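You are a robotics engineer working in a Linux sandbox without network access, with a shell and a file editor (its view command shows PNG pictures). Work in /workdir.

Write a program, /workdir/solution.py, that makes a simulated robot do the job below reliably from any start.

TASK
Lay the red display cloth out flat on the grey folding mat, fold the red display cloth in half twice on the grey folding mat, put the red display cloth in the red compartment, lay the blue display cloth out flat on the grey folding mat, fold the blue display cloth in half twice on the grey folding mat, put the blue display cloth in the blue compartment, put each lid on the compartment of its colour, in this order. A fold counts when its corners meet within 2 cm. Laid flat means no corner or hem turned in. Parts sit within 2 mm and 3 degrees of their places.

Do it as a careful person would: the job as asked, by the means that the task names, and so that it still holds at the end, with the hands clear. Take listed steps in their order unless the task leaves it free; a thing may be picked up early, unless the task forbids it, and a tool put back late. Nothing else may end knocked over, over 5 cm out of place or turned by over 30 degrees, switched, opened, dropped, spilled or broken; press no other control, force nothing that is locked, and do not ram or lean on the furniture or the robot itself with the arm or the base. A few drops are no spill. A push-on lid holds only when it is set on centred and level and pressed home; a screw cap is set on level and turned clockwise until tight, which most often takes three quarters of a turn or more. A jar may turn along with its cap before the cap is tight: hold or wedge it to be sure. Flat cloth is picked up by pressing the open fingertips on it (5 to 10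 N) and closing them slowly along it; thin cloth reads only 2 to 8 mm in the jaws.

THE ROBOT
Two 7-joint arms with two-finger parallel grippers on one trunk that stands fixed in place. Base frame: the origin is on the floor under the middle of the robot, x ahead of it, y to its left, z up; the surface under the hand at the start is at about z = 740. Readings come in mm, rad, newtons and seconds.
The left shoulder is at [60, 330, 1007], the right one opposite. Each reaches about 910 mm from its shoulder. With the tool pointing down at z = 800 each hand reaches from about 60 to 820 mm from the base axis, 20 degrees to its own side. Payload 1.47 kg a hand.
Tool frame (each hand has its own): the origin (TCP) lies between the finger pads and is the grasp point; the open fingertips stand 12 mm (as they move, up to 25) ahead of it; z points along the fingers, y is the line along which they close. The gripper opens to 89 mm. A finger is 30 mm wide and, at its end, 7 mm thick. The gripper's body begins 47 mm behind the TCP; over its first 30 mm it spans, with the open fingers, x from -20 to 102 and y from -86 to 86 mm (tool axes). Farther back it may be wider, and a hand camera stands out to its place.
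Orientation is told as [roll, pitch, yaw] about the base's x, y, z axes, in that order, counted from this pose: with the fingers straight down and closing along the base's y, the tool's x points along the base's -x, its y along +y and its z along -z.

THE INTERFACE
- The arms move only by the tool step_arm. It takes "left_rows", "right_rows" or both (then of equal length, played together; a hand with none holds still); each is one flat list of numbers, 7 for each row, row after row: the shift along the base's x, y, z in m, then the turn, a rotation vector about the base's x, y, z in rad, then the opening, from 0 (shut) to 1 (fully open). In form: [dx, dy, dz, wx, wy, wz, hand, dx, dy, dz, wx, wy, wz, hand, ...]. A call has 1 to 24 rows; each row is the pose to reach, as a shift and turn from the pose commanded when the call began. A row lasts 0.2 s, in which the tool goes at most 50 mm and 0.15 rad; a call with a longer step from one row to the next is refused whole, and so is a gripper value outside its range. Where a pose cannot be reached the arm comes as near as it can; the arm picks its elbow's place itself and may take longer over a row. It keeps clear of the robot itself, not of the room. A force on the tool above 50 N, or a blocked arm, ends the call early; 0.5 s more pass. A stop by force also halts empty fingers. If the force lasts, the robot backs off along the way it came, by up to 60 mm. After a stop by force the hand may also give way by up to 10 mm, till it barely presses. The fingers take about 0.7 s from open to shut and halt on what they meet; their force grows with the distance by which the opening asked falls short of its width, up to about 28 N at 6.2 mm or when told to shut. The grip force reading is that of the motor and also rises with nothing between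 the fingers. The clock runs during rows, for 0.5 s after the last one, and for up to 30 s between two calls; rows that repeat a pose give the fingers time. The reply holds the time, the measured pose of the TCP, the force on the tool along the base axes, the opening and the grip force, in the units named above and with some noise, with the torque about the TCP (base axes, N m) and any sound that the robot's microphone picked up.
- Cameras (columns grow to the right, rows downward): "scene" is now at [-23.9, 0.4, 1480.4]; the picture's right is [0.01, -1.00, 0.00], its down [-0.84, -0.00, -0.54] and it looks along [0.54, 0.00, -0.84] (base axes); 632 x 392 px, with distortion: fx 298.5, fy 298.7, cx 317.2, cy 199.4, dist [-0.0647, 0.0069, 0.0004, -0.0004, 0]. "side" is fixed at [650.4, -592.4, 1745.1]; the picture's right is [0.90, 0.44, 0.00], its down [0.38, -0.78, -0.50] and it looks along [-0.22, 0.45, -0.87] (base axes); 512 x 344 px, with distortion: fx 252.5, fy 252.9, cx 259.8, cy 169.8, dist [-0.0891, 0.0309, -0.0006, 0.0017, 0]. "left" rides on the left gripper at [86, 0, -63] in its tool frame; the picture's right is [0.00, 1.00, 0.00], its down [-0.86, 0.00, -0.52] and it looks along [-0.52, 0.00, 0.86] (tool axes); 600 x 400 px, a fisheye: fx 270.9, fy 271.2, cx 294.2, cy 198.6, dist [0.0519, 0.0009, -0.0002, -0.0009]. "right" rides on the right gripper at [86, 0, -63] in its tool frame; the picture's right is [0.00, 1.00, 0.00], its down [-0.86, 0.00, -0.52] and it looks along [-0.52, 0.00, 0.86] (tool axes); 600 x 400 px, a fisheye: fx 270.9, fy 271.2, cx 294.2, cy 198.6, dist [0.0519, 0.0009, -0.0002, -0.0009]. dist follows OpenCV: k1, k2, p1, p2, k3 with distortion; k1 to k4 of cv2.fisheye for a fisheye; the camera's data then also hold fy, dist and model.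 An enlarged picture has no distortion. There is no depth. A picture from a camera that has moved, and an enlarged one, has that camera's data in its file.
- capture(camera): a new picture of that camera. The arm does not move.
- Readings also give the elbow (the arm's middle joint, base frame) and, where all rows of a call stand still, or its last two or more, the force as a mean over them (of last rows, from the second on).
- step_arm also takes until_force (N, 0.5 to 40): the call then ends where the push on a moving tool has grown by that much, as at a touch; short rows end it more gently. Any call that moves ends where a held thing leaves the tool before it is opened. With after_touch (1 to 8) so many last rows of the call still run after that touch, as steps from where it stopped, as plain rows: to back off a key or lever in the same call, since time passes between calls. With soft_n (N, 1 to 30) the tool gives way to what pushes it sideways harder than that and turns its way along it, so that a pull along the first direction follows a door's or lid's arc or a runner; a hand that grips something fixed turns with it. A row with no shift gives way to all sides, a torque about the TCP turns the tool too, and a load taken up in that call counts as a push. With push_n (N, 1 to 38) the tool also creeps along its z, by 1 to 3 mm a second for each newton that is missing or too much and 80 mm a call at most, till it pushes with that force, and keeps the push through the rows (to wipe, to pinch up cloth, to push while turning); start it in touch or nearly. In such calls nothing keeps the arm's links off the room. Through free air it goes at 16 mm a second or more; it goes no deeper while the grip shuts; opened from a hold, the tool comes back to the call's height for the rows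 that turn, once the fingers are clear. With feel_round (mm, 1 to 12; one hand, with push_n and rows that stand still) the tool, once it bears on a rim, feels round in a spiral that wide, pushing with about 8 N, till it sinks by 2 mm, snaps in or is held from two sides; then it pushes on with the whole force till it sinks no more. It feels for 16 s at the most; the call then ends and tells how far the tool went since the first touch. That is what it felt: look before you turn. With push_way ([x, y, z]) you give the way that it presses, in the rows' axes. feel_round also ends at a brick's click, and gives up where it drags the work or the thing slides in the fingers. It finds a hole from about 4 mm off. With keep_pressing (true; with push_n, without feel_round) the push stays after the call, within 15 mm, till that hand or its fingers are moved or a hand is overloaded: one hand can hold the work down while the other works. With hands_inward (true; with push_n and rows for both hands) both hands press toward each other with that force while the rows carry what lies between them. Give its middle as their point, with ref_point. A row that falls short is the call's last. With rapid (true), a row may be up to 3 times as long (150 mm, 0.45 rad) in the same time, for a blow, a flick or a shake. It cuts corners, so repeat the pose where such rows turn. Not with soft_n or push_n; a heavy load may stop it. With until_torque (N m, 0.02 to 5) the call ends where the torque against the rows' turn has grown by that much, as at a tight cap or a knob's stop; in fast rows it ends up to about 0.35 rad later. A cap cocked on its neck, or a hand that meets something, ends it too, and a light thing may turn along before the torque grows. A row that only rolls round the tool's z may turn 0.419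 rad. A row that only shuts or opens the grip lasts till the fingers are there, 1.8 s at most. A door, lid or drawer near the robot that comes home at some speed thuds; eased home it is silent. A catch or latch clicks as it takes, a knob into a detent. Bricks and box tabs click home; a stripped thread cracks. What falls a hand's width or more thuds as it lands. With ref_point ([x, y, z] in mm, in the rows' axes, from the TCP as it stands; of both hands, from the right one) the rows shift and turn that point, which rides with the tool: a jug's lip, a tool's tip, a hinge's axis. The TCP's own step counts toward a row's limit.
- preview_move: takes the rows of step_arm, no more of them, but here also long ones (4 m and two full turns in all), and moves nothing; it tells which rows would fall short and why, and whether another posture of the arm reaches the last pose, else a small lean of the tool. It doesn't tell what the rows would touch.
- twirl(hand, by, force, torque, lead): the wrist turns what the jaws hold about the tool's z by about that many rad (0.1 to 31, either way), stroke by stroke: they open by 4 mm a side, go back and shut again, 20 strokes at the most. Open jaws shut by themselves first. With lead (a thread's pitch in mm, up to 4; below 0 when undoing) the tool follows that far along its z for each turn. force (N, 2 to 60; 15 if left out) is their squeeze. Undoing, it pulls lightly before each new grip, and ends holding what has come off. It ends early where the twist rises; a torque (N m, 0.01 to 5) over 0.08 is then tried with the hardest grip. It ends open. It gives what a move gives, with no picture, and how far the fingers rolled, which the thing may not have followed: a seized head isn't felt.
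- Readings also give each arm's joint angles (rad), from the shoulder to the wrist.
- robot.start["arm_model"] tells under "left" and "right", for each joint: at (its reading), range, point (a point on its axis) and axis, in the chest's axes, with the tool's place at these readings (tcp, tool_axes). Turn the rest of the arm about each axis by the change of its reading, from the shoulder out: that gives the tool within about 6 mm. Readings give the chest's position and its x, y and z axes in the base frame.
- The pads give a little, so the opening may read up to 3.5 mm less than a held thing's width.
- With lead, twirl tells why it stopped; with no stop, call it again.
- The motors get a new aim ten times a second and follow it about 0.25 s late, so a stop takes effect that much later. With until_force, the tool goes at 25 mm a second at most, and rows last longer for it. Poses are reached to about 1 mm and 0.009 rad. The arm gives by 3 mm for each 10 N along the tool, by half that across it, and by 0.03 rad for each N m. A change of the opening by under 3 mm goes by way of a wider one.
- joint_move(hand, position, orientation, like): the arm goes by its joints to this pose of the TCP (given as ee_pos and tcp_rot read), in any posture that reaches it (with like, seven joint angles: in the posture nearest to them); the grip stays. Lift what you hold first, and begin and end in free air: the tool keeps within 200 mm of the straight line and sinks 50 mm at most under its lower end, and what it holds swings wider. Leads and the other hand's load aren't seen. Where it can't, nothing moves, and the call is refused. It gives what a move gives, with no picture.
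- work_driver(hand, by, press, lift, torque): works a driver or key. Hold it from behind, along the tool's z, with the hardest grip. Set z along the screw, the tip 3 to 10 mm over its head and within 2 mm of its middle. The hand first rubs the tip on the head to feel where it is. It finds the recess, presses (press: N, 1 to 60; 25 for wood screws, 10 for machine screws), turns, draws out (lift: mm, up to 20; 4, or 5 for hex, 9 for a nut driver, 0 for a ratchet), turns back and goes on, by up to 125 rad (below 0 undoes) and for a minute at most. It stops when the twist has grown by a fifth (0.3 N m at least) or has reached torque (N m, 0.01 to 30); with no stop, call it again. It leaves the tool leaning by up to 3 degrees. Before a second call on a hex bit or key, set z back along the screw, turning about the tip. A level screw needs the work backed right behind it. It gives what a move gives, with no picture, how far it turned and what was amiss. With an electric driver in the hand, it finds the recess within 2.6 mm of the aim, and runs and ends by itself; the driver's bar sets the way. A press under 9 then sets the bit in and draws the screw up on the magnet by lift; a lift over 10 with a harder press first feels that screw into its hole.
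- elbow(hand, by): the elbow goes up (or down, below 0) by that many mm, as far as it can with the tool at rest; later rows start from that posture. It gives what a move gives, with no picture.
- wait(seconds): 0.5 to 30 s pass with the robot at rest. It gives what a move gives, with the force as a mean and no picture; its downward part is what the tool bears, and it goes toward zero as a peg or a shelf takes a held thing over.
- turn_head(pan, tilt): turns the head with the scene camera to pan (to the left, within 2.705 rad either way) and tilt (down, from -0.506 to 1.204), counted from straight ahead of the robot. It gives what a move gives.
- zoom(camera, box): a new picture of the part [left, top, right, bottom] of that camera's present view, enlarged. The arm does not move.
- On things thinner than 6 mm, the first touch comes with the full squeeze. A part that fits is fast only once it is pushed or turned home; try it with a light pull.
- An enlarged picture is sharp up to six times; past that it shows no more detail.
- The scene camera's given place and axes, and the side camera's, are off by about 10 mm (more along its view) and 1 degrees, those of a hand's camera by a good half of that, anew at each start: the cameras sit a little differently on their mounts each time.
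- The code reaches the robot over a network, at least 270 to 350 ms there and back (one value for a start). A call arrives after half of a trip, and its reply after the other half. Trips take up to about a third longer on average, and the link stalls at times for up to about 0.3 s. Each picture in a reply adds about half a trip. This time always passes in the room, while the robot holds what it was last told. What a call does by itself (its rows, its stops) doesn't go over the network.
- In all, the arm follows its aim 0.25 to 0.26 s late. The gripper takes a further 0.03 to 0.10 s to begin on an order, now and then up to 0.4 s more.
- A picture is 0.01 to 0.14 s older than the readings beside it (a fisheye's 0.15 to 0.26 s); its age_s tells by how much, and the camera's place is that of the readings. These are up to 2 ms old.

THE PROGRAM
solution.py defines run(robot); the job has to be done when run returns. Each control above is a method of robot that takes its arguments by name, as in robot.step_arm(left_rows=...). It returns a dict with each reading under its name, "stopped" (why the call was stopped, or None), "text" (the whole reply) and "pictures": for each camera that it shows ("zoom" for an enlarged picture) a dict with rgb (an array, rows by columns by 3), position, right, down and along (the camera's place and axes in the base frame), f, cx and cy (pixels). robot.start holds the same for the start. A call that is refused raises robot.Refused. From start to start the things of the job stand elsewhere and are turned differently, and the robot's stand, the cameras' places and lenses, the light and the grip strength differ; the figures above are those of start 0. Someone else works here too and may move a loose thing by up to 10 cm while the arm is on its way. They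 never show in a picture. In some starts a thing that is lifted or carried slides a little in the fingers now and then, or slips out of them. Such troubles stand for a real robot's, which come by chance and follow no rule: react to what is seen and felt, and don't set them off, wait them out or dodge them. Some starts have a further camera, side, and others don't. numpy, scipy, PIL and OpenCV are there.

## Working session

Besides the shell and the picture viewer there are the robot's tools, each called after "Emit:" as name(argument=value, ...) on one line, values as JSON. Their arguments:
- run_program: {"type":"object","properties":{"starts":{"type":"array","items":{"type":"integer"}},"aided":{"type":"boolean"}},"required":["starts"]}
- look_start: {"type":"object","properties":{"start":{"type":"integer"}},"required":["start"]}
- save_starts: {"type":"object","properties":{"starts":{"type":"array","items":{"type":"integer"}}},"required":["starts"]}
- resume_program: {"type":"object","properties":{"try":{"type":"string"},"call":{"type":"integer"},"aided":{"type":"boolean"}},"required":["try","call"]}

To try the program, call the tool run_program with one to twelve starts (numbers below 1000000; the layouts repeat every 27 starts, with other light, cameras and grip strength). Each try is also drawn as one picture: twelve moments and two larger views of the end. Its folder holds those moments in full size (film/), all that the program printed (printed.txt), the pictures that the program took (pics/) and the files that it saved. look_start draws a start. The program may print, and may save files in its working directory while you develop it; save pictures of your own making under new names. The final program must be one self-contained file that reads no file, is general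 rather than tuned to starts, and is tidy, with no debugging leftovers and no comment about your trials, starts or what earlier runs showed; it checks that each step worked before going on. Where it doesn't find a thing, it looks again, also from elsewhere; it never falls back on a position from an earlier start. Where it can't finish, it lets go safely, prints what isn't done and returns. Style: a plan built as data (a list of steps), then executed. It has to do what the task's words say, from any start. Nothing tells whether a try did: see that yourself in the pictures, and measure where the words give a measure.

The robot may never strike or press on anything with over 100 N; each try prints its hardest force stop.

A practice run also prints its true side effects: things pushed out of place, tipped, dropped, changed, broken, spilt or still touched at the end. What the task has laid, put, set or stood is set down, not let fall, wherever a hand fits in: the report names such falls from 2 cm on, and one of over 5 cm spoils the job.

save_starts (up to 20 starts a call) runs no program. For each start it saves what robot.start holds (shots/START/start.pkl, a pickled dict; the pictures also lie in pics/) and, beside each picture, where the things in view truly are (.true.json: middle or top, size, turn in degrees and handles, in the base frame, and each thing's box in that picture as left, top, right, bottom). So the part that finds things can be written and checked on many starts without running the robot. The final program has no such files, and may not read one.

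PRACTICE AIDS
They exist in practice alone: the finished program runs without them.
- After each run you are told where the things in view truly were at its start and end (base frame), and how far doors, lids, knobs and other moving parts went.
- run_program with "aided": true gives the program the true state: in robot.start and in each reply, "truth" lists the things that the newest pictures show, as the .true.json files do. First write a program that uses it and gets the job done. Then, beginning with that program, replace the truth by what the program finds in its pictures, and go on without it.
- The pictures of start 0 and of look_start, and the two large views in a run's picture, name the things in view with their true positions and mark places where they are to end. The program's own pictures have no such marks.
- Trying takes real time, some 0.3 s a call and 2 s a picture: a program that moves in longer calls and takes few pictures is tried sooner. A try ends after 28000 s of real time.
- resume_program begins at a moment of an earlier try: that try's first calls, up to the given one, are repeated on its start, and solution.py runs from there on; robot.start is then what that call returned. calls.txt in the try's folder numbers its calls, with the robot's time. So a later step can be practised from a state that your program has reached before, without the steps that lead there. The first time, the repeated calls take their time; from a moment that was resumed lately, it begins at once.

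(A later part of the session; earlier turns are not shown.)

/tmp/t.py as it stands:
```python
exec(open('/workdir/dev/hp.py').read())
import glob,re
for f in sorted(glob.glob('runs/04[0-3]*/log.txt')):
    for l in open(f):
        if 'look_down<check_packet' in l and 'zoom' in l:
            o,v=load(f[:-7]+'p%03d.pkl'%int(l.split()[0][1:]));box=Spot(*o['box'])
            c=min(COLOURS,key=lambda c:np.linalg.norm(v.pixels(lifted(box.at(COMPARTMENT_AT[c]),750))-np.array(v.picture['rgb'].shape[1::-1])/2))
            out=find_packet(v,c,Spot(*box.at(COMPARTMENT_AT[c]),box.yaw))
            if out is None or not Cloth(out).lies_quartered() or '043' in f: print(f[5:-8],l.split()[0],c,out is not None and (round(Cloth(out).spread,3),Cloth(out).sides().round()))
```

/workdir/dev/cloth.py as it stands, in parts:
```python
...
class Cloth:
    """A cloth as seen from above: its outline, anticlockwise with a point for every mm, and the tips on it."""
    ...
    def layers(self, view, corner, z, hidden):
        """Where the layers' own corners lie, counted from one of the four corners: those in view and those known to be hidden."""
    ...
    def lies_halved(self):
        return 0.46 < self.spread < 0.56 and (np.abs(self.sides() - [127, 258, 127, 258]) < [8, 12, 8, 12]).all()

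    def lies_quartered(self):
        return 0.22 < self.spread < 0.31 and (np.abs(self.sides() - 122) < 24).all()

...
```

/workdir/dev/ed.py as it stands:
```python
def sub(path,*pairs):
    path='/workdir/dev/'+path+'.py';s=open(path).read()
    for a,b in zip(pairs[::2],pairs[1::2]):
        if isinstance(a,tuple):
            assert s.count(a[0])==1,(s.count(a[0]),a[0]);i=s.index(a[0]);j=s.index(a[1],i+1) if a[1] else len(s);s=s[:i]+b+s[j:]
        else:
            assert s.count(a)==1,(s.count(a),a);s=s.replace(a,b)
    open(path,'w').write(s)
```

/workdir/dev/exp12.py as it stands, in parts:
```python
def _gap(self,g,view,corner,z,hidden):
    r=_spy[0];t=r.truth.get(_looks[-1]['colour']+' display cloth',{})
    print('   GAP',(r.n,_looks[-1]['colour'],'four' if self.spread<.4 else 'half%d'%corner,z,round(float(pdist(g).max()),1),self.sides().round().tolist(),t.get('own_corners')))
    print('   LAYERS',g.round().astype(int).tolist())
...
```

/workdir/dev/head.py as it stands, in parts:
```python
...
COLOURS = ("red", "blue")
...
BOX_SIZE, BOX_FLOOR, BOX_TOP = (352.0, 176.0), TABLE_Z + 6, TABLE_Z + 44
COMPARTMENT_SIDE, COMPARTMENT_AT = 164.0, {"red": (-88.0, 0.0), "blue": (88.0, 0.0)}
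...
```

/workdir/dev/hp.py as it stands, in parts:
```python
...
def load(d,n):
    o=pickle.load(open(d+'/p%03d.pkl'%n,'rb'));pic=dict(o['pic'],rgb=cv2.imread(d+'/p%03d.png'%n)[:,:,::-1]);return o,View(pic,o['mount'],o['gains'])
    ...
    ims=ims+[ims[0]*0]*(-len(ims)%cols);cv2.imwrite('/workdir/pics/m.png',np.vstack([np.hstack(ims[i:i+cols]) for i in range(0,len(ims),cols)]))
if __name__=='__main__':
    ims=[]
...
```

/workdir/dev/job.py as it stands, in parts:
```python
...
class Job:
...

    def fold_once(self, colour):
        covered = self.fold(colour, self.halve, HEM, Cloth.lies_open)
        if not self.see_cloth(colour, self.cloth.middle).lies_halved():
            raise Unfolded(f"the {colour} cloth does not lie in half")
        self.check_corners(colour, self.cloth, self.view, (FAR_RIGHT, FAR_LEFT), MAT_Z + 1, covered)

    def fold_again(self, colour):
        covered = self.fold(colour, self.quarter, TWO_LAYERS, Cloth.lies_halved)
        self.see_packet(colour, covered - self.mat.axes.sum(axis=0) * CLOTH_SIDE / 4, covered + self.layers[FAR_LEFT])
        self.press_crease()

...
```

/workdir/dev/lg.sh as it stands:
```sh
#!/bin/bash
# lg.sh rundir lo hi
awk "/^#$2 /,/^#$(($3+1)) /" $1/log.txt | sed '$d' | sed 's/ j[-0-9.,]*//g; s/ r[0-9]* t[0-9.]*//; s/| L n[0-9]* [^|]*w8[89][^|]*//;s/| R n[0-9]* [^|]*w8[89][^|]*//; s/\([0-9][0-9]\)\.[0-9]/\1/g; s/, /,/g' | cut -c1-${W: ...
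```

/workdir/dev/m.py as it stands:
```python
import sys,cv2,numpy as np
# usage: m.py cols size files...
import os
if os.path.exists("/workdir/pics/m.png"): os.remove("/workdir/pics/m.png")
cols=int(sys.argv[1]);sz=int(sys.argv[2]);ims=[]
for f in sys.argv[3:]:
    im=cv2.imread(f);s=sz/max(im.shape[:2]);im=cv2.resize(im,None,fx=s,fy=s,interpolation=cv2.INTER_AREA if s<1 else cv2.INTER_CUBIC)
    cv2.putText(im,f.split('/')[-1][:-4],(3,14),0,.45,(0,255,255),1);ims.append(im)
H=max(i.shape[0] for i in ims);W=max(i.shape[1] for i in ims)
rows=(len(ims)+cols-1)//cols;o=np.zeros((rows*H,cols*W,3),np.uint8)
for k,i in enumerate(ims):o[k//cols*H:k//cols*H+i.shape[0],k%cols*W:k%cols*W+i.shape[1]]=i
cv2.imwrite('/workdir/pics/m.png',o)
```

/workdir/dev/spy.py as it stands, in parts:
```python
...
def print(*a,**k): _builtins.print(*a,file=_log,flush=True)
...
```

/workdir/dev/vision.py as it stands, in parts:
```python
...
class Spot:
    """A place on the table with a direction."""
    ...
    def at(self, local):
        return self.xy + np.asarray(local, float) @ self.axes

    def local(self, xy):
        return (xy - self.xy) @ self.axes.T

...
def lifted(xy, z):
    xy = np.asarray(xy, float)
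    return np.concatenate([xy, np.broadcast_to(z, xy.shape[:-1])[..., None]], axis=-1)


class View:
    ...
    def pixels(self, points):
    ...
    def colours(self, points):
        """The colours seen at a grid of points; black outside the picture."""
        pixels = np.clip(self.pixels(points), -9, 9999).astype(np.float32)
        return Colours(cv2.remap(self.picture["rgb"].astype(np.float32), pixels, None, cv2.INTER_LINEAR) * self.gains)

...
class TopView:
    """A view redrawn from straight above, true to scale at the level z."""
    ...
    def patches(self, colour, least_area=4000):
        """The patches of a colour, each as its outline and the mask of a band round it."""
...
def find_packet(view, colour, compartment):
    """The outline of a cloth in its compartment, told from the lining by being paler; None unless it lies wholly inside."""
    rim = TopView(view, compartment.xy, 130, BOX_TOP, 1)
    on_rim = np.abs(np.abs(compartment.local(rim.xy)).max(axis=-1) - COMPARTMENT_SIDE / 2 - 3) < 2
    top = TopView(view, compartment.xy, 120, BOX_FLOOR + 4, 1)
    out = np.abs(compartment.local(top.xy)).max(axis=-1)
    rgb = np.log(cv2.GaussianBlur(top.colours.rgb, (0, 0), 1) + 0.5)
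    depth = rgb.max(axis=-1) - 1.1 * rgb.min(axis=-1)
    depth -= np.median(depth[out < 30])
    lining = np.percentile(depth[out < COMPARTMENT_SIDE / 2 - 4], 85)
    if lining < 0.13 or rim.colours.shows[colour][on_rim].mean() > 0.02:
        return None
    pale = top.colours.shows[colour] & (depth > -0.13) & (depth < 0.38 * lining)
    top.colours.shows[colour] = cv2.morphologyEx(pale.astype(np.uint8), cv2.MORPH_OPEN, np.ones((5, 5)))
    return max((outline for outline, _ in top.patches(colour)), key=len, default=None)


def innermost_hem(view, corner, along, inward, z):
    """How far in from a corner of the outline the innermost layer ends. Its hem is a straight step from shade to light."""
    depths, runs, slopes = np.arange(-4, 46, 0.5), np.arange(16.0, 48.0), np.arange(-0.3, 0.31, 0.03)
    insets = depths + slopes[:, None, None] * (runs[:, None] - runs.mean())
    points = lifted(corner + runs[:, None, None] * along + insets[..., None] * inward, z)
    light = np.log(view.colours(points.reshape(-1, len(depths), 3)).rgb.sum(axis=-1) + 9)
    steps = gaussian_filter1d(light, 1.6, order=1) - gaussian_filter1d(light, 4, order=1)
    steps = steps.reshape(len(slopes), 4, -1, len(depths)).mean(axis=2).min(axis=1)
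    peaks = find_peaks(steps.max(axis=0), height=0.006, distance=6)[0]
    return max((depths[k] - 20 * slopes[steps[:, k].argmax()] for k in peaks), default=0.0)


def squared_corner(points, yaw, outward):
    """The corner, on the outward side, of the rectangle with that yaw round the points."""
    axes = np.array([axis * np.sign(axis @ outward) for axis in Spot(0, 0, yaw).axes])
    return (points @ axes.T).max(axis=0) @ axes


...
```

```bash
cd /workdir; sed -i "s/exec(open('\/workdir\/dev\/hp.py').read())/exec(open('\/workdir\/dev\/hp.py').read().split('if __name__')[0])/; s/load(f\[:-7\]+'p%03d.pkl'%int(l.split()\[0\]\[1:\]))/load(f[:-8],int(l.split()[0][1:]))/" /tmp/t.py; python3 /tmp/t.py; awk '/^#30 /,/^#75 /' runs/043_start2/log.txt | grep '^#' | sed 's/ | L n\([0-9]*\) [^|]*/ n\1 /; s/ *| R n\([0-9]*\) .*/ n\1/' | cut -c1-70
```

```text
042_start0 #123 red (0.295, array([111., 160., 136., 156.]))
042_start0 #247 red (0.289, array([116., 156., 155., 146.]))
042_start26 #126 red (0.292, array([107., 161., 159., 153.]))
042_start4 #197 blue (0.28, array([105., 159., 140., 151.]))
043_start1 #150 red (0.271, array([131., 133., 134., 131.]))
043_start14 #127 red False
043_start19 #154 red False
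043_start2 #117 red (0.26, array([128., 132., 135., 127.]))
043_start2 #211 blue (0.275, array([126., 138., 128., 148.]))
043_start20 #117 red (0.272, array([133., 132., 134., 130.]))
043_start4 #114 red (0.264, array([127., 132., 134., 135.]))
043_start5 #140 red (0.273, array([137., 130., 140., 126.]))
#30 clear_view<search_cloth  r68 t63.2 n5 n5
#31 head_views<overviews capture['scene'] r70 t
#32 look_down<see_cloth  r72 t66.1 n4 n4
#33 look_down<see_cloth zoom['left'] r74 t
#34 pinch<lay_flat  r79 t70.0 n9 n9
#35 pinch<lay_flat  r135 t83.8 n17 
#36 pinch<lay_flat  r141 t85.0 n2 
#37 drag_out<lay_flat  r161 t89.5 n18 n18
#38 drag_out<lay_flat  r177 t93.0 n13 
#39 release<drag_out  r183 t95.0 n6 
#40 look_down<see_cloth  r186 t98.0 n7 n7
#41 look_down<see_cloth zoom['left'] r188 t
#42 pinch<lay_flat  r194 t103.9 n19 n19
#43 pinch<lay_flat  r210 t108.2 n17 n17
#44 pinch<lay_flat  r221 t110.4 n7 n7
#45 pinch<lay_flat  r232 t112.4 n2 n2
#46 spread_out<lay_flat  r250 t115.6 n12 n12
#47 spread_out<lay_flat [2.5] r262 t118.1 n21 n21
#48 spread_out<lay_flat  r288 t122.5 n18 n18
#49 release<spread_out  r294 t124.7 n6 n6
#50 look_down<see_cloth  r297 t127.4 n9 n9
#51 look_down<see_cloth zoom['left'] r299 t
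#52 stroke<smooth_corners  r304 t132.8 n20 n20
#53 stroke<smooth_corners  r321 t138.4 n24 n24
#54 stroke<smooth_corners  r325 t143.3 n20 n20
#55 stroke<smooth_corners  r343 t148.9 n24 n24
#56 look_down<see_cloth  r345 t152.0 n10 n10
#57 look_down<see_cloth zoom['left'] r347 t
#58 pinch<fold_over  r350 t155.4 n10 n10
#59 pinch<fold_over  r406 t169.3 n17 n17
#60 pinch<fold_over  r411 t170.5 n2 n2
#61 fold_over<halve  r417 t172.4 n5 n5
#62 fold_over<halve capture['left'] r422 t
#63 fold_over<halve capture['right'] r426 t
#64 fold_over<halve  r434 t175.9 n5 n5
#65 fold_over<halve  r438 t177.1 n2 n2
#66 release<fold_over  r445 t179.2 n6 n6
#67 fold_over<halve zoom['left'] r448 t
#68 stroke<fold_over  r450 t181.6 n3 n3
#69 stroke<fold_over  r468 t187.2 n24 n24
#70 look_down<see_cloth  r471 t190.4 n11 n11
#71 look_down<see_cloth zoom['left'] r473 t
#72 pinch<fold_over  r477 t194.5 n13 n13
#73 pinch<fold_over  r505 t199.5 n21 
#74 pinch<fold_over  r510 t200.7 n2 
#75 fold_over<quarter  r517 t201.9 n2 
```

```bash
cd /workdir; python3 - <<'E'
import re,glob,collections,numpy as np
D=collections.defaultdict(list)
for f in glob.glob('runs/04[1-3]*/log.txt'):
    t0=0;L=[l for l in open(f)]
    for i,l in enumerate(L):
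        m=re.match(r'#\d+ (\S*) (\S*).* r(\d+) t([\d.]+)',l)
        if m:
            dt=float(m[4])-t0;t0=float(m[4]);ws=[float(x) for x in re.findall(r' w([\d.]+) ',l)];n=re.findall(r' n(\d+) ',l)
            if m[1].startswith('pinch') and ws and max(ws)<20 and int(n[0])>=17:
                j=i+1
                while j<len(L) and 'pinch<' in L[j]: j+=1
                we=[float(x) for x in re.findall(r' w([\d.]+) ',L[j-1])];F=[int(x) for x in re.findall(r',(-?\d+)\] w',l)]
                D[m[1],len(ws),n[0],int(np.digitize(dt,[6,9,12]))].append((dt,np.mean(np.array(ws)>6.8),np.mean(np.array(we)<.6),np.mean(np.array(we)>2.25),np.mean(F),np.mean(we)))
for k in sorted(D):
    if len(D[k])>2: print(k,len(D[k]),np.mean(D[k],axis=0).round(2))
E
sed -n '/^#34 /,/^#36 /p;/^#42 /,/^#44 /p' runs/043_start2/log.txt | cut -c1-200
```

```text
('pinch<carry_packet', 1, '19', 0) 23 [ 4.82  0.13  0.    0.96 11.57  3.81]
('pinch<carry_packet', 1, '19', 3) 6 [14.25  0.    0.    0.83 11.5   3.  ]
('pinch<carry_packet', 1, '20', 0) 8 [ 5.05  0.    0.    1.   11.62  3.4 ]
('pinch<fold_over', 1, '21', 0) 56 [5.18 0.43 0.   1.   8.89 5.3 ]
('pinch<fold_over', 1, '21', 3) 8 [14.44  0.    0.    1.    8.25  4.11]
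('pinch<fold_over', 1, '23', 0) 8 [5.63 0.25 0.   1.   8.75 5.22]
('pinch<fold_over', 2, '17', 0) 23 [4.48 0.04 0.02 0.39 9.72 2.02]
('pinch<fold_over', 2, '17', 3) 55 [13.9   0.05  0.02  0.4   9.22  2.18]
('pinch<lay_flat', 1, '17', 0) 96 [4.390e+00 2.200e-01 1.000e-02 6.200e-01 1.114e+01 2.600e+00]
('pinch<lay_flat', 1, '17', 3) 58 [13.87  0.02  0.    0.76 11.09  2.61]
('pinch<lay_flat', 1, '19', 0) 12 [ 4.86  0.33  0.    0.83 10.92  2.99]
('pinch<lay_flat', 2, '17', 0) 136 [4.46 0.13 0.04 0.51 9.53 2.33]
('pinch<lay_flat', 2, '17', 3) 155 [13.87  0.08  0.05  0.53 10.23  2.29]
('pinch<lay_flat', 2, '19', 0) 8 [4.89 0.   0.06 0.56 8.88 2.27]
('pinch<lay_flat', 2, '19', 3) 10 [14.27  0.15  0.    0.7  10.2   2.96]
('pinch<take_out', 1, '19', 0) 6 [ 5.15  0.    0.    0.83 12.17  3.42]
('pinch<take_out', 1, '19', 1) 4 [ 7.05  0.25  0.    0.5  13.25  3.32]
('pinch<take_out', 1, '19', 3) 7 [14.87  0.14  0.    1.   11.    2.96]
#34 pinch<lay_flat  r79 t70.0 | L n9 [583.5,332.2,785.0] F[-1,0,0] w31.5 g0 j0.1,-0.1,0.6,2.2 | R n9 [480.4,-316.1,950.9] F[0,1,0] w89.0 g0 j-0.3,-0.1,1.0,1.6
#35 pinch<lay_flat  r135 t83.8 | L n17 [575.1,329.3,766.5] F[2,1,10] w3.9 g9 j0.1,-0.1,0.6,2.2
#36 pinch<lay_flat  r141 t85.0 | L n2 [575.9,331.1,784.0] F[1,0,0] w3.5 g8 j0.1,-0.1,0.6,2.2
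#42 pinch<lay_flat  r194 t103.9 | L n19 [654.1,264.7,788.1] F[0,-1,0] w32.6 g0 j0.2,-0.1,0.8,1.0 | R n19 [513.0,135.8,787.4] F[0,0,0] w31.7 g0 j0.1,-0.1,1.0,0.2
#43 pinch<lay_flat  r210 t108.2 | L n17 [644.4,275.4,766.6] F[0,0,2] w2.5 g22 j0.2,-0.1,0.7,1.0 | R n17 [508.2,149.4,768.0] F[0,0,1] w2.7 g10 j0.1,-0.1,0.9,0.2 !! stopped in row 16 (left hand): the he
#44 pinch<lay_flat  r221 t110.4 | L n7 [644.3,275.1,766.4] F[-1,2,8] w2.5 g22 j0.1,-0.1,0.7,1.0 | R n7 [507.9,149.3,767.7] F[2,-1,10] w2.7 g9 j0.1,-0.1,0.9,0.2
```

```bash
cd /workdir; python3 - <<'E'
import re,glob,collections,numpy as np
for kind in ('pinch<fold_over','pinch<carry_packet'):
  print(kind)
  for f in sorted(glob.glob('runs/04[0-3]*/log.txt')):
    t0=0;L=[l for l in open(f)];out=''
    for i,l in enumerate(L):
        m=re.match(r'#(\d+) (\S*) .* r(\d+) t([\d.]+)',l)
        if m:
            dt=float(m[4])-t0;t0=float(m[4]);ws=[float(x) for x in re.findall(r' w([\d.]+) ',l)];n=re.findall(r' n(\d+) ',l)
            if m[2]==kind and len(ws)==1 and max(ws)<20 and int(n[0])>=19:
                out+=' %s%s%s:%.1f%s'%('SLOW' if dt>9 else '',l.split('| ')[1][0],m[1],ws[0],'!' if 'stopped' in l else '')
    if out and (kind.endswith('over') or 'SLOW' in out): print(f[6:-8].replace('start',''),out,end=' | ')
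  print()
E
```

```text
pinch<fold_over
40_0  L95:3.6 L268:7.9 | 40_10  SLOWL108:6.8 L237:9.9 | 40_11  SLOWL214:3.1 | 40_15  R190:10.9 R198:3.8 | 40_19  SLOWR88:6.8 R186:4.8 | 40_20  L75:7.0 R171:3.5 | 40_21  L189:9.9 | 40_26  L92:10.5 L99:4.9 L196:3.7 | 40_4  L74:4.3 R181:10.4 L289:8.7 | 40_5  L101:4.5 L204:4.2 | 40_7  SLOWR96:6.0 L204:3.5 | 40_9  L193:9.5 | 41_1  L82:10.7 L92:10.7 L102:10.0 L331:9.0 | 41_12  SLOWL93:4.5 L201:6.3 SLOWL294:6.6 L387:6.4 | 41_13  L93:3.2 | 41_14  R151:10.1 R161:4.0 SLOWR257:6.7 R341:10.3 R351:3.1 | 41_16  L180:9.9 L190:4.3 R292:5.8 | 41_17  L81:6.1 L222:9.6 L232:3.5 L328:10.1 | 41_18  L163:4.4 | 41_2  L182:6.9 R292:8.1 | 41_22  L81:5.0 L160:6.1 L235:3.4 L352:4.8 | 41_3  R353:4.5 | 41_6  L70:8.5 L153:7.7 | 41_8  L113:4.8 L192:3.3 L292:8.3 | 42_0  L91:3.2 L215:6.7 | 42_10  L182:10.0 SLOWL193:4.5 | 42_15  R180:4.0 | 42_19  R119:3.8 R235:3.6 | 42_20  L92:7.9 L195:3.6 | 42_23  L252:5.2 | 42_24  L83:4.1 L186:5.0 | 42_26  L94:3.5 L215:6.4 | 42_4  L70:3.2 L153:9.4 L165:8.8 | 42_5  L84:3.1 L206:6.9 | 42_7  L81:7.5 L270:3.7 | 42_9  SLOWL112:4.6 L216:3.8 | 43_0  L89:9.7 SLOWL100:4.4 L192:5.6 | 43_1  L107:10.5 L118:5.2 | 43_12  SLOWL79:4.0 SLOWL160:4.1 | 43_14  R95:4.5 | 43_17  SLOWL132:3.0 | 43_19  SLOWR122:6.4 | 43_2  L73:10.3 L85:3.2 L179:8.8 | 43_20  L85:2.8 | 43_4  L82:7.7 L187:2.9 | 43_5  L108:8.6 | 43_6  L149:9.3 | 
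pinch<carry_packet
40_0  SLOWR120:4.9 R293:4.4 | 40_26  R124:3.4 SLOWR221:4.2 | 41_3  SLOWR154:6.8 | 42_0  SLOWR112:2.2 SLOWR236:2.5 | 42_26  SLOWR115:2.7 R236:3.9 | 42_4  SLOWR91:3.7 SLOWR186:2.6 | 43_1  SLOWR139:3.1 | 43_14  SLOWR116:8.6 | 43_6  SLOWR170:6.0 | 
```

```bash
cd /workdir; cat > /tmp/t.py <<'E'
exec(open('/workdir/dev/hp.py').read().split('if __name__')[0])
import glob,re
for f in sorted(glob.glob('runs/04[0-3]*/log.txt')):
    for l in open(f):
        if 'look_down<check_packet' in l and 'zoom' in l:
            o,view=load(f[:-8],int(l.split()[0][1:]));box=Spot(*o['box']);v=view
            colour=min(COLOURS,key=lambda c:np.linalg.norm(v.pixels(lifted(box.at(COMPARTMENT_AT[c]),750))-np.array(v.picture['rgb'].shape[1::-1])/2))
            compartment=Spot(*box.at(COMPARTMENT_AT[colour]),box.yaw)
            rim = TopView(view, compartment.xy, 130, BOX_TOP, 1)
            on_rim = np.abs(np.abs(compartment.local(rim.xy)).max(axis=-1) - COMPARTMENT_SIDE / 2 - 3) < 2
            top = TopView(view, compartment.xy, 120, BOX_FLOOR + 4, 1)
            out = np.abs(compartment.local(top.xy)).max(axis=-1)
            rgb = np.log(cv2.GaussianBlur(top.colours.rgb, (0, 0), 1) + 0.5)
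            depth = rgb.max(axis=-1) - 1.1 * rgb.min(axis=-1)
            depth -= np.median(depth[out < 30])
            lining = np.percentile(depth[out < COMPARTMENT_SIDE / 2 - 4], 85)
            print(f[6:-8].replace('start',''),l.split()[0],colour[0],'%.2f %.3f %.2f'%(lining,rim.colours.shows[colour][on_rim].mean(),top.colours.shows[colour][out<50].mean()),end=' | ')
E
python3 /tmp/t.py; echo; sed -n '/^class Colours/,/^class [A-Z]/p;/^class TopView/,/^def /p' dev/vision.py; cat dev/gap.py
```

```text
41_1 #133 r 0.35 0.000 1.00 | 41_1 #362 r 0.32 0.000 1.00 | 41_12 #123 r 0.34 0.000 1.00 | 41_12 #325 r 0.35 0.000 1.00 | 41_17 #112 r 0.35 0.000 1.00 | 41_17 #263 r 0.38 0.000 1.00 | 41_18 #193 r 0.39 0.000 1.00 | 41_2 #213 r 0.37 0.000 1.00 | 41_22 #265 r 0.34 0.000 1.00 | 41_22 #382 b 0.21 0.000 1.00 | 41_3 #166 r 0.34 0.000 1.00 | 41_6 #101 r 0.38 0.000 1.00 | 41_6 #184 b 0.22 0.000 1.00 | 42_0 #123 r 0.30 0.000 1.00 | 42_0 #247 r 0.31 0.000 1.00 | 42_10 #225 r 0.32 0.000 1.00 | 42_15 #212 r 0.30 0.000 1.00 | 42_19 #151 r 0.34 0.000 1.00 | 42_19 #267 b 0.19 0.000 1.00 | 42_20 #124 r 0.37 0.000 1.00 | 42_20 #227 b 0.21 0.000 1.00 | 42_24 #115 r 0.31 0.000 1.00 | 42_24 #219 b 0.18 0.000 1.00 | 42_26 #126 r 0.33 0.017 1.00 | 42_26 #247 r 0.32 0.000 1.00 | 42_4 #102 r 0.34 0.000 1.00 | 42_4 #197 b 0.24 0.000 1.00 | 42_5 #116 r 0.32 0.000 1.00 | 42_5 #238 b 0.22 0.000 1.00 | 43_1 #150 r 0.31 0.000 1.00 | 43_14 #127 r 0.28 0.043 1.00 | 43_19 #154 r 0.33 0.056 1.00 | 43_2 #117 r 0.36 0.000 1.00 | 43_2 #211 b 0.20 0.000 1.00 | 43_20 #117 r 0.34 0.000 1.00 | 43_4 #114 r 0.34 0.000 1.00 | 43_5 #140 r 0.29 0.000 1.00 | 
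class Colours:
    """Colour ratios, which hardly depend on the light, and the materials they stand for."""

    def __init__(self, rgb):
        red, green, blue = np.moveaxis(np.log(rgb + 4), -1, 0)
        self.rgb = rgb
        self.lit = rgb.max(axis=-1) > 28
        self.greenness = green - (red + blue) / 2
        self.warmth = red - green
        self.tint = {"red": red - green, "blue": blue - red}
        self.shows = {"red": self.lit & (red - green > 0.36) & (blue - green > -0.08),
                      "blue": self.lit & (blue - red > 0.32) & (blue - green > 0.16)}
        self.wood = self.lit & (red - green > -0.06) & (blue - green < -0.05) & (red - blue > 0.06)
        self.table = self.lit & (self.greenness > 0.07) & (red - green < -0.02) & (blue - green < 0.0)
        self.grey = self.lit & ~self.table & (np.abs(red - green) < 0.17) & (np.abs(blue - green) < 0.17)


class TopView:
class TopView:
    """A view redrawn from straight above, true to scale at the level z."""

    def __init__(self, view, middle, half, z, grain):
        steps = np.arange(-half, half, grain)
        self.camera, self.z, self.grain = view.position, z, grain
        self.xy = np.stack(np.meshgrid(middle[0] + steps, middle[1] + steps), axis=-1)
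        self.colours = view.colours(lifted(self.xy, z))

    def without(self, box, colour):
        """Blanks the colour out wherever the box is in the line of sight."""
        for z in (TABLE_Z, BOX_TOP):
            in_sight = self.xy + (self.camera[:2] - self.xy) * (z - self.z) / (self.camera[2] - self.z)
            self.colours.shows[colour] &= (np.abs(box.local(in_sight)) > BOX.size / 2).any(axis=-1)
        return self

    def disc(self, radius):
        return cv2.getStructuringElement(cv2.MORPH_ELLIPSE, (2 * max(round(radius / self.grain), 1) + 1,) * 2)

    def patches(self, colour, least_area=4000):
        """The patches of a colour, each as its outline and the mask of a band round it."""
        mask = cv2.medianBlur(self.colours.shows[colour].astype(np.uint8), 3)
        for contour in cv2.findContours(mask, cv2.RETR_EXTERNAL, cv2.CHAIN_APPROX_NONE)[0]:
            if cv2.contourArea(contour) * self.grain ** 2 >= least_area:
                filled = cv2.drawContours(np.zeros_like(mask), [contour], 0, 1, cv2.FILLED)
                band = cv2.dilate(filled, self.disc(10)) > cv2.dilate(filled, self.disc(3))
                yield self.xy[contour[::-1, 0, 1], contour[::-1, 0, 0]], band


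def enclosing(outline):
import sys;sys.path.insert(0,'dev')
from hp import *
def cases(pat):
  for d in sorted(glob.glob(pat)):
    for l in pickle.load(open(d+'/looks.pkl','rb')):
        c=Cloth(l['outline'])
        if l['step']=='fold' and c.spread<.6:
            o,v=load(d,l['n']);yield d[-2:]+l['colour'][0]+'MH'[c.spread>.4],v,c,np.array(l['truth']['own_corners']),743
    for l in open(d+'/log.txt'):
        if l.startswith("   SNAP ('top'"):
            tag,n,col,c,top,w=eval(l[8:]);o,v=load(d,n-1);box=Spot(*o['box']);ol=find_packet(v,col,Spot(*box.at(COMPARTMENT_AT[col]),box.yaw))
            if ol is None: print(d,col,None);continue
            yield d[-2:]+col[0]+'B',v,Cloth(ol),np.array(c),750
R=[]
for name,v,c,t,z in cases(sys.argv[1]):
    if name[-1]=='H':
        t=t[np.argsort(t[:,1])];g=[c.gap(v,k,z) for k in(1,2)];s='%.0f:%.0f/%.0f %.0f:%.0f/%.0f'%(g[0],distance(*t[:2,:2]),distance(*t[:2]),g[1],distance(*t[2:,:2]),distance(*t[2:]));g=max(g)
    else: g=c.gap(v,2,z);s='%.0f:%.0f/%.0f'%(g,pdist(t[:,:2]).max(),pdist(t).max())
    R.append((name[-1],g,name+' '+s+' '+','.join('%d'%x for x in c.sides())))
for k in'HMB': print('   '.join(r[2] for r in sorted(R) if r[0]==k),'\n')
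```

```bash
cd /workdir; cat > dev/gap.py <<'E'
exec(open('/workdir/dev/hp.py').read().split('if __name__')[0])
def cases(pat):
  for d in sorted(glob.glob(pat)):
    for l in pickle.load(open(d+'/looks.pkl','rb')):
        c=Cloth(l['outline'])
        if l['step'] in('fold','see_packet','fold_once','stow') and (c.lies_halved() or c.lies_quartered()):
            o,v=load(d,l['n']);t=np.array(l['truth']['own_corners']);nm=d[6:].replace('start','')+':%d'%l['n']
            if c.spread<.4: yield nm+'M',v,c,t,743,2
            else:
                t=t[np.argsort(t[:,1])];yield nm+'R',v,c,t[:2],743,1;yield nm+'L',v,c,t[2:],743,2
    for l in open(d+'/log.txt'):
        if 'look_down<check_packet' in l and 'zoom' in l:
            n=int(l.split()[0][1:]);o,v=load(d,n);box=Spot(*o['box'])
            col=min(COLOURS,key=lambda c:np.linalg.norm(v.pixels(lifted(box.at(COMPARTMENT_AT[c]),750))-np.array(v.picture['rgb'].shape[1::-1])/2))
            ol=find_packet(v,col,Spot(*box.at(COMPARTMENT_AT[col]),box.yaw));t=np.array([x for x in o['truth'] if x['name']==col+' display cloth'][0]['own_corners'])
            if ol is not None and Cloth(ol).lies_quartered(): yield d[6:].replace('start','')+':%dB'%n,v,Cloth(ol),t,750,2 if t[:,0].mean()>ol[:,0].mean() else 3
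def wavy(view, corner, along, inward, z, thr=.025):
    depths, runs = np.arange(-4, 46, 0.5), np.arange(12.0, 44.0)
    light = np.log(view.colours(lifted(corner + runs[:, None, None] * along + depths[:, None] * inward, z)).rgb.sum(axis=-1) + 9)
    steps = gaussian_filter1d(light, 1.6, order=1) - gaussian_filter1d(light, 4, order=1)
    return np.median(np.where(steps>thr,depths,0).max(axis=1))
if __name__=='__main__':
  old=innermost_hem;n=0
  for name,v,c,t,z,k in cases(sys.argv[1]):
    g=[]
    for thr in(9,.03,.02,.014):
        innermost_hem=lambda *a:max(old(*a),wavy(*a,thr)-2);g.append(pdist(c.layers(v,k,z,())).max())
    T=pdist(t[:,:2]).max();n+=1
    if np.ptp(g)>4 or g[0]-T>7: print(name,np.round(g).astype(int),'%.0f/%.0f'%(T,pdist(t).max()),end=' | ')
  print(n)
E
python3 dev/gap.py 'runs/04[0-3]*'
```

```text
42_5:116B [27 27 27 27] 20/22 | 43_2:192M [ 5 22 23 24] 24/29 | 43_2:198M [ 6 20 22 22] 24/29 | 358
```

```bash
cd /workdir/dev; python3 - <<'E'
from ed import sub
sub('vision',
('def innermost_hem','\n\ndef squared_corner'),
'''def innermost_hem(view, corner, along, inward, z):
    """How far in from a corner of the outline the innermost layer ends.

    Its hem is a step from shade to light: faint and straight where it lies flat, strong where it stands up in waves.
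    """
    depths, runs, slopes = np.arange(-4, 46, 0.5), np.arange(16.0, 48.0), np.arange(-0.3, 0.31, 0.03)
    insets = depths + slopes[:, None, None] * (runs[:, None] - runs.mean())
    points = lifted(corner + runs[:, None, None] * along + insets[..., None] * inward, z)
    light = np.log(view.colours(points.reshape(-1, len(depths), 3)).rgb.sum(axis=-1) + 9).reshape(insets.shape)
    steps = gaussian_filter1d(light, 1.6, order=1) - gaussian_filter1d(light, 4, order=1)
    wavy = np.median(np.where(steps[len(slopes) // 2] > 0.018, depths, 0).max(axis=1))
    straight = steps.reshape(len(slopes), 4, -1, len(depths)).mean(axis=2).min(axis=1)
    peaks = find_peaks(straight.max(axis=0), height=0.006, distance=6)[0]
    return max([wavy - 2, *(depths[k] - 20 * slopes[straight[:, k].argmax()] for k in peaks)])
''',
('    rim = TopView(view, compartment.xy','    top = TopView(view, compartment.xy, 120'),'',
''' or rim.colours.shows[colour][on_rim].mean() > 0.02''','',
'''    return max((outline for outline, _ in top.patches(colour)), key=len, default=None)


def innermost''','''    inside = (outline for outline, _ in top.patches(colour) if np.abs(compartment.local(outline)).max() < COMPARTMENT_SIDE / 2 + 8)
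    return max(inside, key=len, default=None)


def innermost''')
s=open('gap.py').read()
s=s[:s.index('def wavy')]+'''if __name__=='__main__':
  R=[]
  for name,v,c,t,z,k in cases(sys.argv[1]):
    g=pdist(c.layers(v,k,z,())).max();R.append((name[-1],g,'%s %.0f:%.0f/%.0f'%(name[:-1],g,pdist(t[:,:2]).max(),pdist(t).max()),pdist(t).max()))
  for k in'RLMB':
    print(k,sum(r[0]==k for r in R),' | '.join(r[2] if r[3]>19.5 and r[1]<17 else r[2].split()[1] for r in sorted(R) if r[0]==k and (r[3]>19.5 or r[1]>13 or k=='B')))
'''
open('gap.py','w').write(s)
E
cd ..; python3 dev/gap.py 'runs/04[0-3]*'
```

```text
R 99 43_17:130 8:9/20 | 14:11/14 | 14:13/13 | 14:13/15 | 16:14/14 | 17:13/17 | 41_12:199 17:18/20 | 18:19/19 | 19:16/16 | 20:17/18 | 20:17/17 | 24:18/22 | 25:20/22
L 99 41_18:161 2:23/24 | 14:13/19 | 14:13/16 | 15:13/15 | 15:13/15 | 15:14/19 | 42_24:81 17:21/23 | 20:18/18 | 22:20/20
M 130 42_15:199 2:31/32 | 41_18:175 2:30/31 | 43_4:200 2:21/21 | 42_10:212 3:25/25 | 43_4:206 3:20/20 | 43_5:127 3:22/25 | 41_8:125 4:24/24 | 41_6:165 4:21/21 | 40_26:122 5:38/38 | 41_12:399 5:18/20 | 41_22:370 6:27/28 | 41_22:247 6:15/21 | 41_22:364 7:27/28 | 41_8:131 7:25/25 | 42_20:111 7:12/22 | 40_19:202 7:19/24 | 40_19:209 8:18/22 | 41_12:306 8:20/20 | 40_0:291 8:17/21 | 43_1:137 9:21/22 | 42_24:96 9:22/22 | 43_1:131 9:23/24 | 40_10:253 9:14/21 | 42_20:105 9:12/23 | 41_12:313 9:21/23 | 42_10:206 9:24/24 | 43_5:121 9:20/23 | 43_12:173 10:21/22 | 42_24:102 10:24/24 | 40_10:260 10:15/22 | 40_20:98 10:12/22 | 43_0:113 11:17/20 | 40_0:118 12:17/23 | 40_15:214 12:41/42 | 43_12:92 12:22/23 | 40_20:91 13:17/25 | 13:12/14 | 13:16/17 | 13:12/12 | 13:18/19 | 14:13/14 | 14:14/16 | 14:13/16 | 40_4:90 14:16/20 | 41_3:146 14:15/25 | 14:14/14 | 15:13/16 | 41_1:115 15:25/27 | 15:15/17 | 40_5:117 15:16/20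 | 15:11/13 | 41_3:152 15:17/27 | 15:14/14 | 40_0:111 15:18/24 | 40_15:221 15:41/42 | 16:15/16 | 41_22:253 16:23/26 | 41_18:181 16:30/31 | 41_1:121 16:26/28 | 42_19:138 16:25/27 | 17:15/15 | 42_19:132 17:25/27 | 17:16/16 | 17:21/25 | 17:29/33 | 17:23/26 | 18:17/19 | 18:24/26 | 18:26/30 | 18:23/27 | 18:17/19 | 18:18/18 | 19:17/18 | 19:17/19 | 19:21/28 | 20:19/20 | 20:19/19 | 20:30/31 | 22:22/22 | 22:22/22 | 22:22/22 | 22:24/29 | 23:22/22 | 24:20/24 | 24:21/28 | 24:24/29 | 25:24/24 | 25:26/26 | 26:26/30 | 26:24/24 | 31:31/35 | 35:38/38
B 31 2:5/10 | 3:16/18 | 5:17/17 | 6:8/13 | 7:15/17 | 8:9/15 | 8:9/13 | 42_20:124 9:13/24 | 43_5:140 9:24/29 | 10:15/16 | 10:13/15 | 42_24:115 11:28/28 | 41_1:362 11:15/22 | 41_12:325 13:21/23 | 42_19:151 13:22/24 | 15:17/17 | 41_6:184 16:28/28 | 17:18/18 | 41_22:382 17:27/35 | 19:25/32 | 20:22/28 | 20:21/23 | 20:31/32 | 20:21/21 | 23:30/33 | 27:20/22 | 27:27/28 | 30:29/29 | 30:26/28 | 34:38/38 | 50:45/47
```

```bash
cd /workdir; grep -nE "^Could|^Trying|^Done|^Not" runs/041_start13/log.txt | head -12; n=$(grep -B30 -m1 "not to be seen" runs/041_start13/log.txt | grep -E '^#' | cut -c1-70); echo "$n"; ls runs/041_start13/film | head -20
```

```text
31:Done: find the mat and the box.
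90:Done: lay the red cloth out flat on the mat.
109:Done: fold the red cloth in half.
127:Could not fold the red cloth in half again: the corners of the red cloth are 17 mm apart.
217:Could not lay the red cloth out flat on the mat: the red cloth is not to be seen as a whole.
229:Could not lay the red cloth out flat on the mat: the red cloth is not to be seen as a whole.
243:Could not lay the red cloth out flat on the mat: the red cloth is not to be seen.
258:Could not lay the red cloth out flat on the mat: the red cloth is not to be seen.
261:Not done: lay the red cloth out flat on the mat.
262:Not done: fold the red cloth in half.
263:Not done: fold the red cloth in half again.
264:Not done: put the red cloth in the red compartment.
#159 release<drag_out  r798 t469.3 | L n6 [398.8,-23.6,816.3] F[0,0,0]
#160 look_down<see_cloth  r799 t471.5 | L n7 [321.6,131.7,1064.8] F[1,
#161 look_down<see_cloth zoom['left'] r801 t
#162 pinch<lay_flat  r803 t474.5 | L n8 [375.0,167.3,787.9] F[0,0,0] w
#163 pinch<lay_flat  r828 t488.4 | L n17 [379.4,181.0,768.1] F[-1,-2,8
#164 pinch<lay_flat  r832 t490.2 | L n2 [375.8,177.2,787.7] F[-1,1,-1]
#165 drag_out<lay_flat  r839 t493.5 | L n12 [374.7,345.1,1141.9] F[0,1
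#166 drag_out<lay_flat  r847 t497.1 | L n13 [398.0,-10.5,777.8] F[0,0,
#167 release<drag_out  r850 t499.1 | L n6 [397.6,-21.7,816.0] F[1,0,0]
#168 look_down<see_cloth  r852 t501.5 | L n7 [321.3,135.2,1066.0] F[0,
#169 look_down<see_cloth zoom['left'] r853 t
#170 pinch<lay_flat  r855 t505.7 | L n13 [429.9,245.4,787.0] F[0,0,0] 
#171 pinch<lay_flat  r893 t519.5 | L n17 [423.6,252.9,769.1] F[3,-4,8]
#172 pinch<lay_flat  r898 t521.3 | L n2 [422.9,251.3,788.2] F[-1,0,-1]
#173 spread_out<lay_flat  r908 t524.5 | L n12 [472.3,206.5,1048.2] F[1
#174 spread_out<lay_flat [2.5] r915 t527.1 | L n12 [471.2,232.4,1047.9
#175 spread_out<lay_flat  r927 t531.6 | L n18 [369.2,257.1,782.1] F[1,
#176 release<spread_out  r932 t533.6 | L n6 [357.6,256.0,822.9] F[0,0,
#177 look_down<see_cloth  r941 t536.0 | L n8 [441.2,40.2,1063.0] F[0,0
#178 look_down<see_cloth zoom['left'] r942 t
#179 clear_view<search_cloth  r949 t539.8 | L n11 [437.3,486.6,1081.7]
#180 head_views<overviews capture['scene'] r950 t
#181 look_down<see_cloth  r955 t542.2 | L n5 [481.5,486.5,951.8] F[0,0
#182 look_down<see_cloth zoom['right'] r956 t
#183 look_down<see_cloth  r961 t545.1 | L n4 [481.4,486.5,951.5] F[0,0
#184 look_down<see_cloth zoom['right'] r962 t
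#185 look_down<see_cloth  r966 t547.3 | L n4 [481.1,486.9,951.5] F[0,0
#186 look_down<see_cloth zoom['right'] r967 t
00_0s.png
01_41s.png
02_59s.png
03_95s.png
04_152s.png
05_194s.png
06_286s.png
07_355s.png
08_520s.png
09_588s.png
10_605s.png
11_613s.png
```

```bash
cd /workdir; r=runs/041_start13; python3 dev/m.py 3 500 $r/p169.png $r/p178.png $r/p180.png $r/p182.png $r/film/09* $r/film/11*; dev/lg.sh $r 171 177
```

```text
#171 pinch<lay_flat  | L n17 [423,252,769] F[3,-4,8] w6.8 g13 | R n17 [375,-16,767] F[2,1,6] w6.2 g18
#172 pinch<lay_flat  | L n2 [422,251,788] F[-1,0,-1] w2.1 g28 | R n2 [377,-17,787] F[-1,0,0] w2.7 g9
#173 spread_out<lay_flat  | L n12 [472,206,1048] F[1,0,-1] w2.1 g28 | R n12 [474,-57,1046] F[0,1,0] w2.7 g8
#174 spread_out<lay_flat [2.5] | L n12 [471,232,1047] F[0,-3,1] w2.1 g28 | R n12 [475,-84,1047] F[0,2,0] w2.7 g8 !! stopped in row 9 (left hand): the force on the tool changed by as much as was asked; the commanded pose 
#175 spread_out<lay_flat  | L n18 [369,257,782] F[1,-1,0] w2.1 g28 | R n18 [370,-50,781] F[-1,2,0] w2.7 g9
#176 release<spread_out  | L n6 [357,256,822] F[0,0,0] w16 g0 | R n6 [360,-52,821] F[0,1,0] w16 g0
#177 look_down<see_cloth  
```

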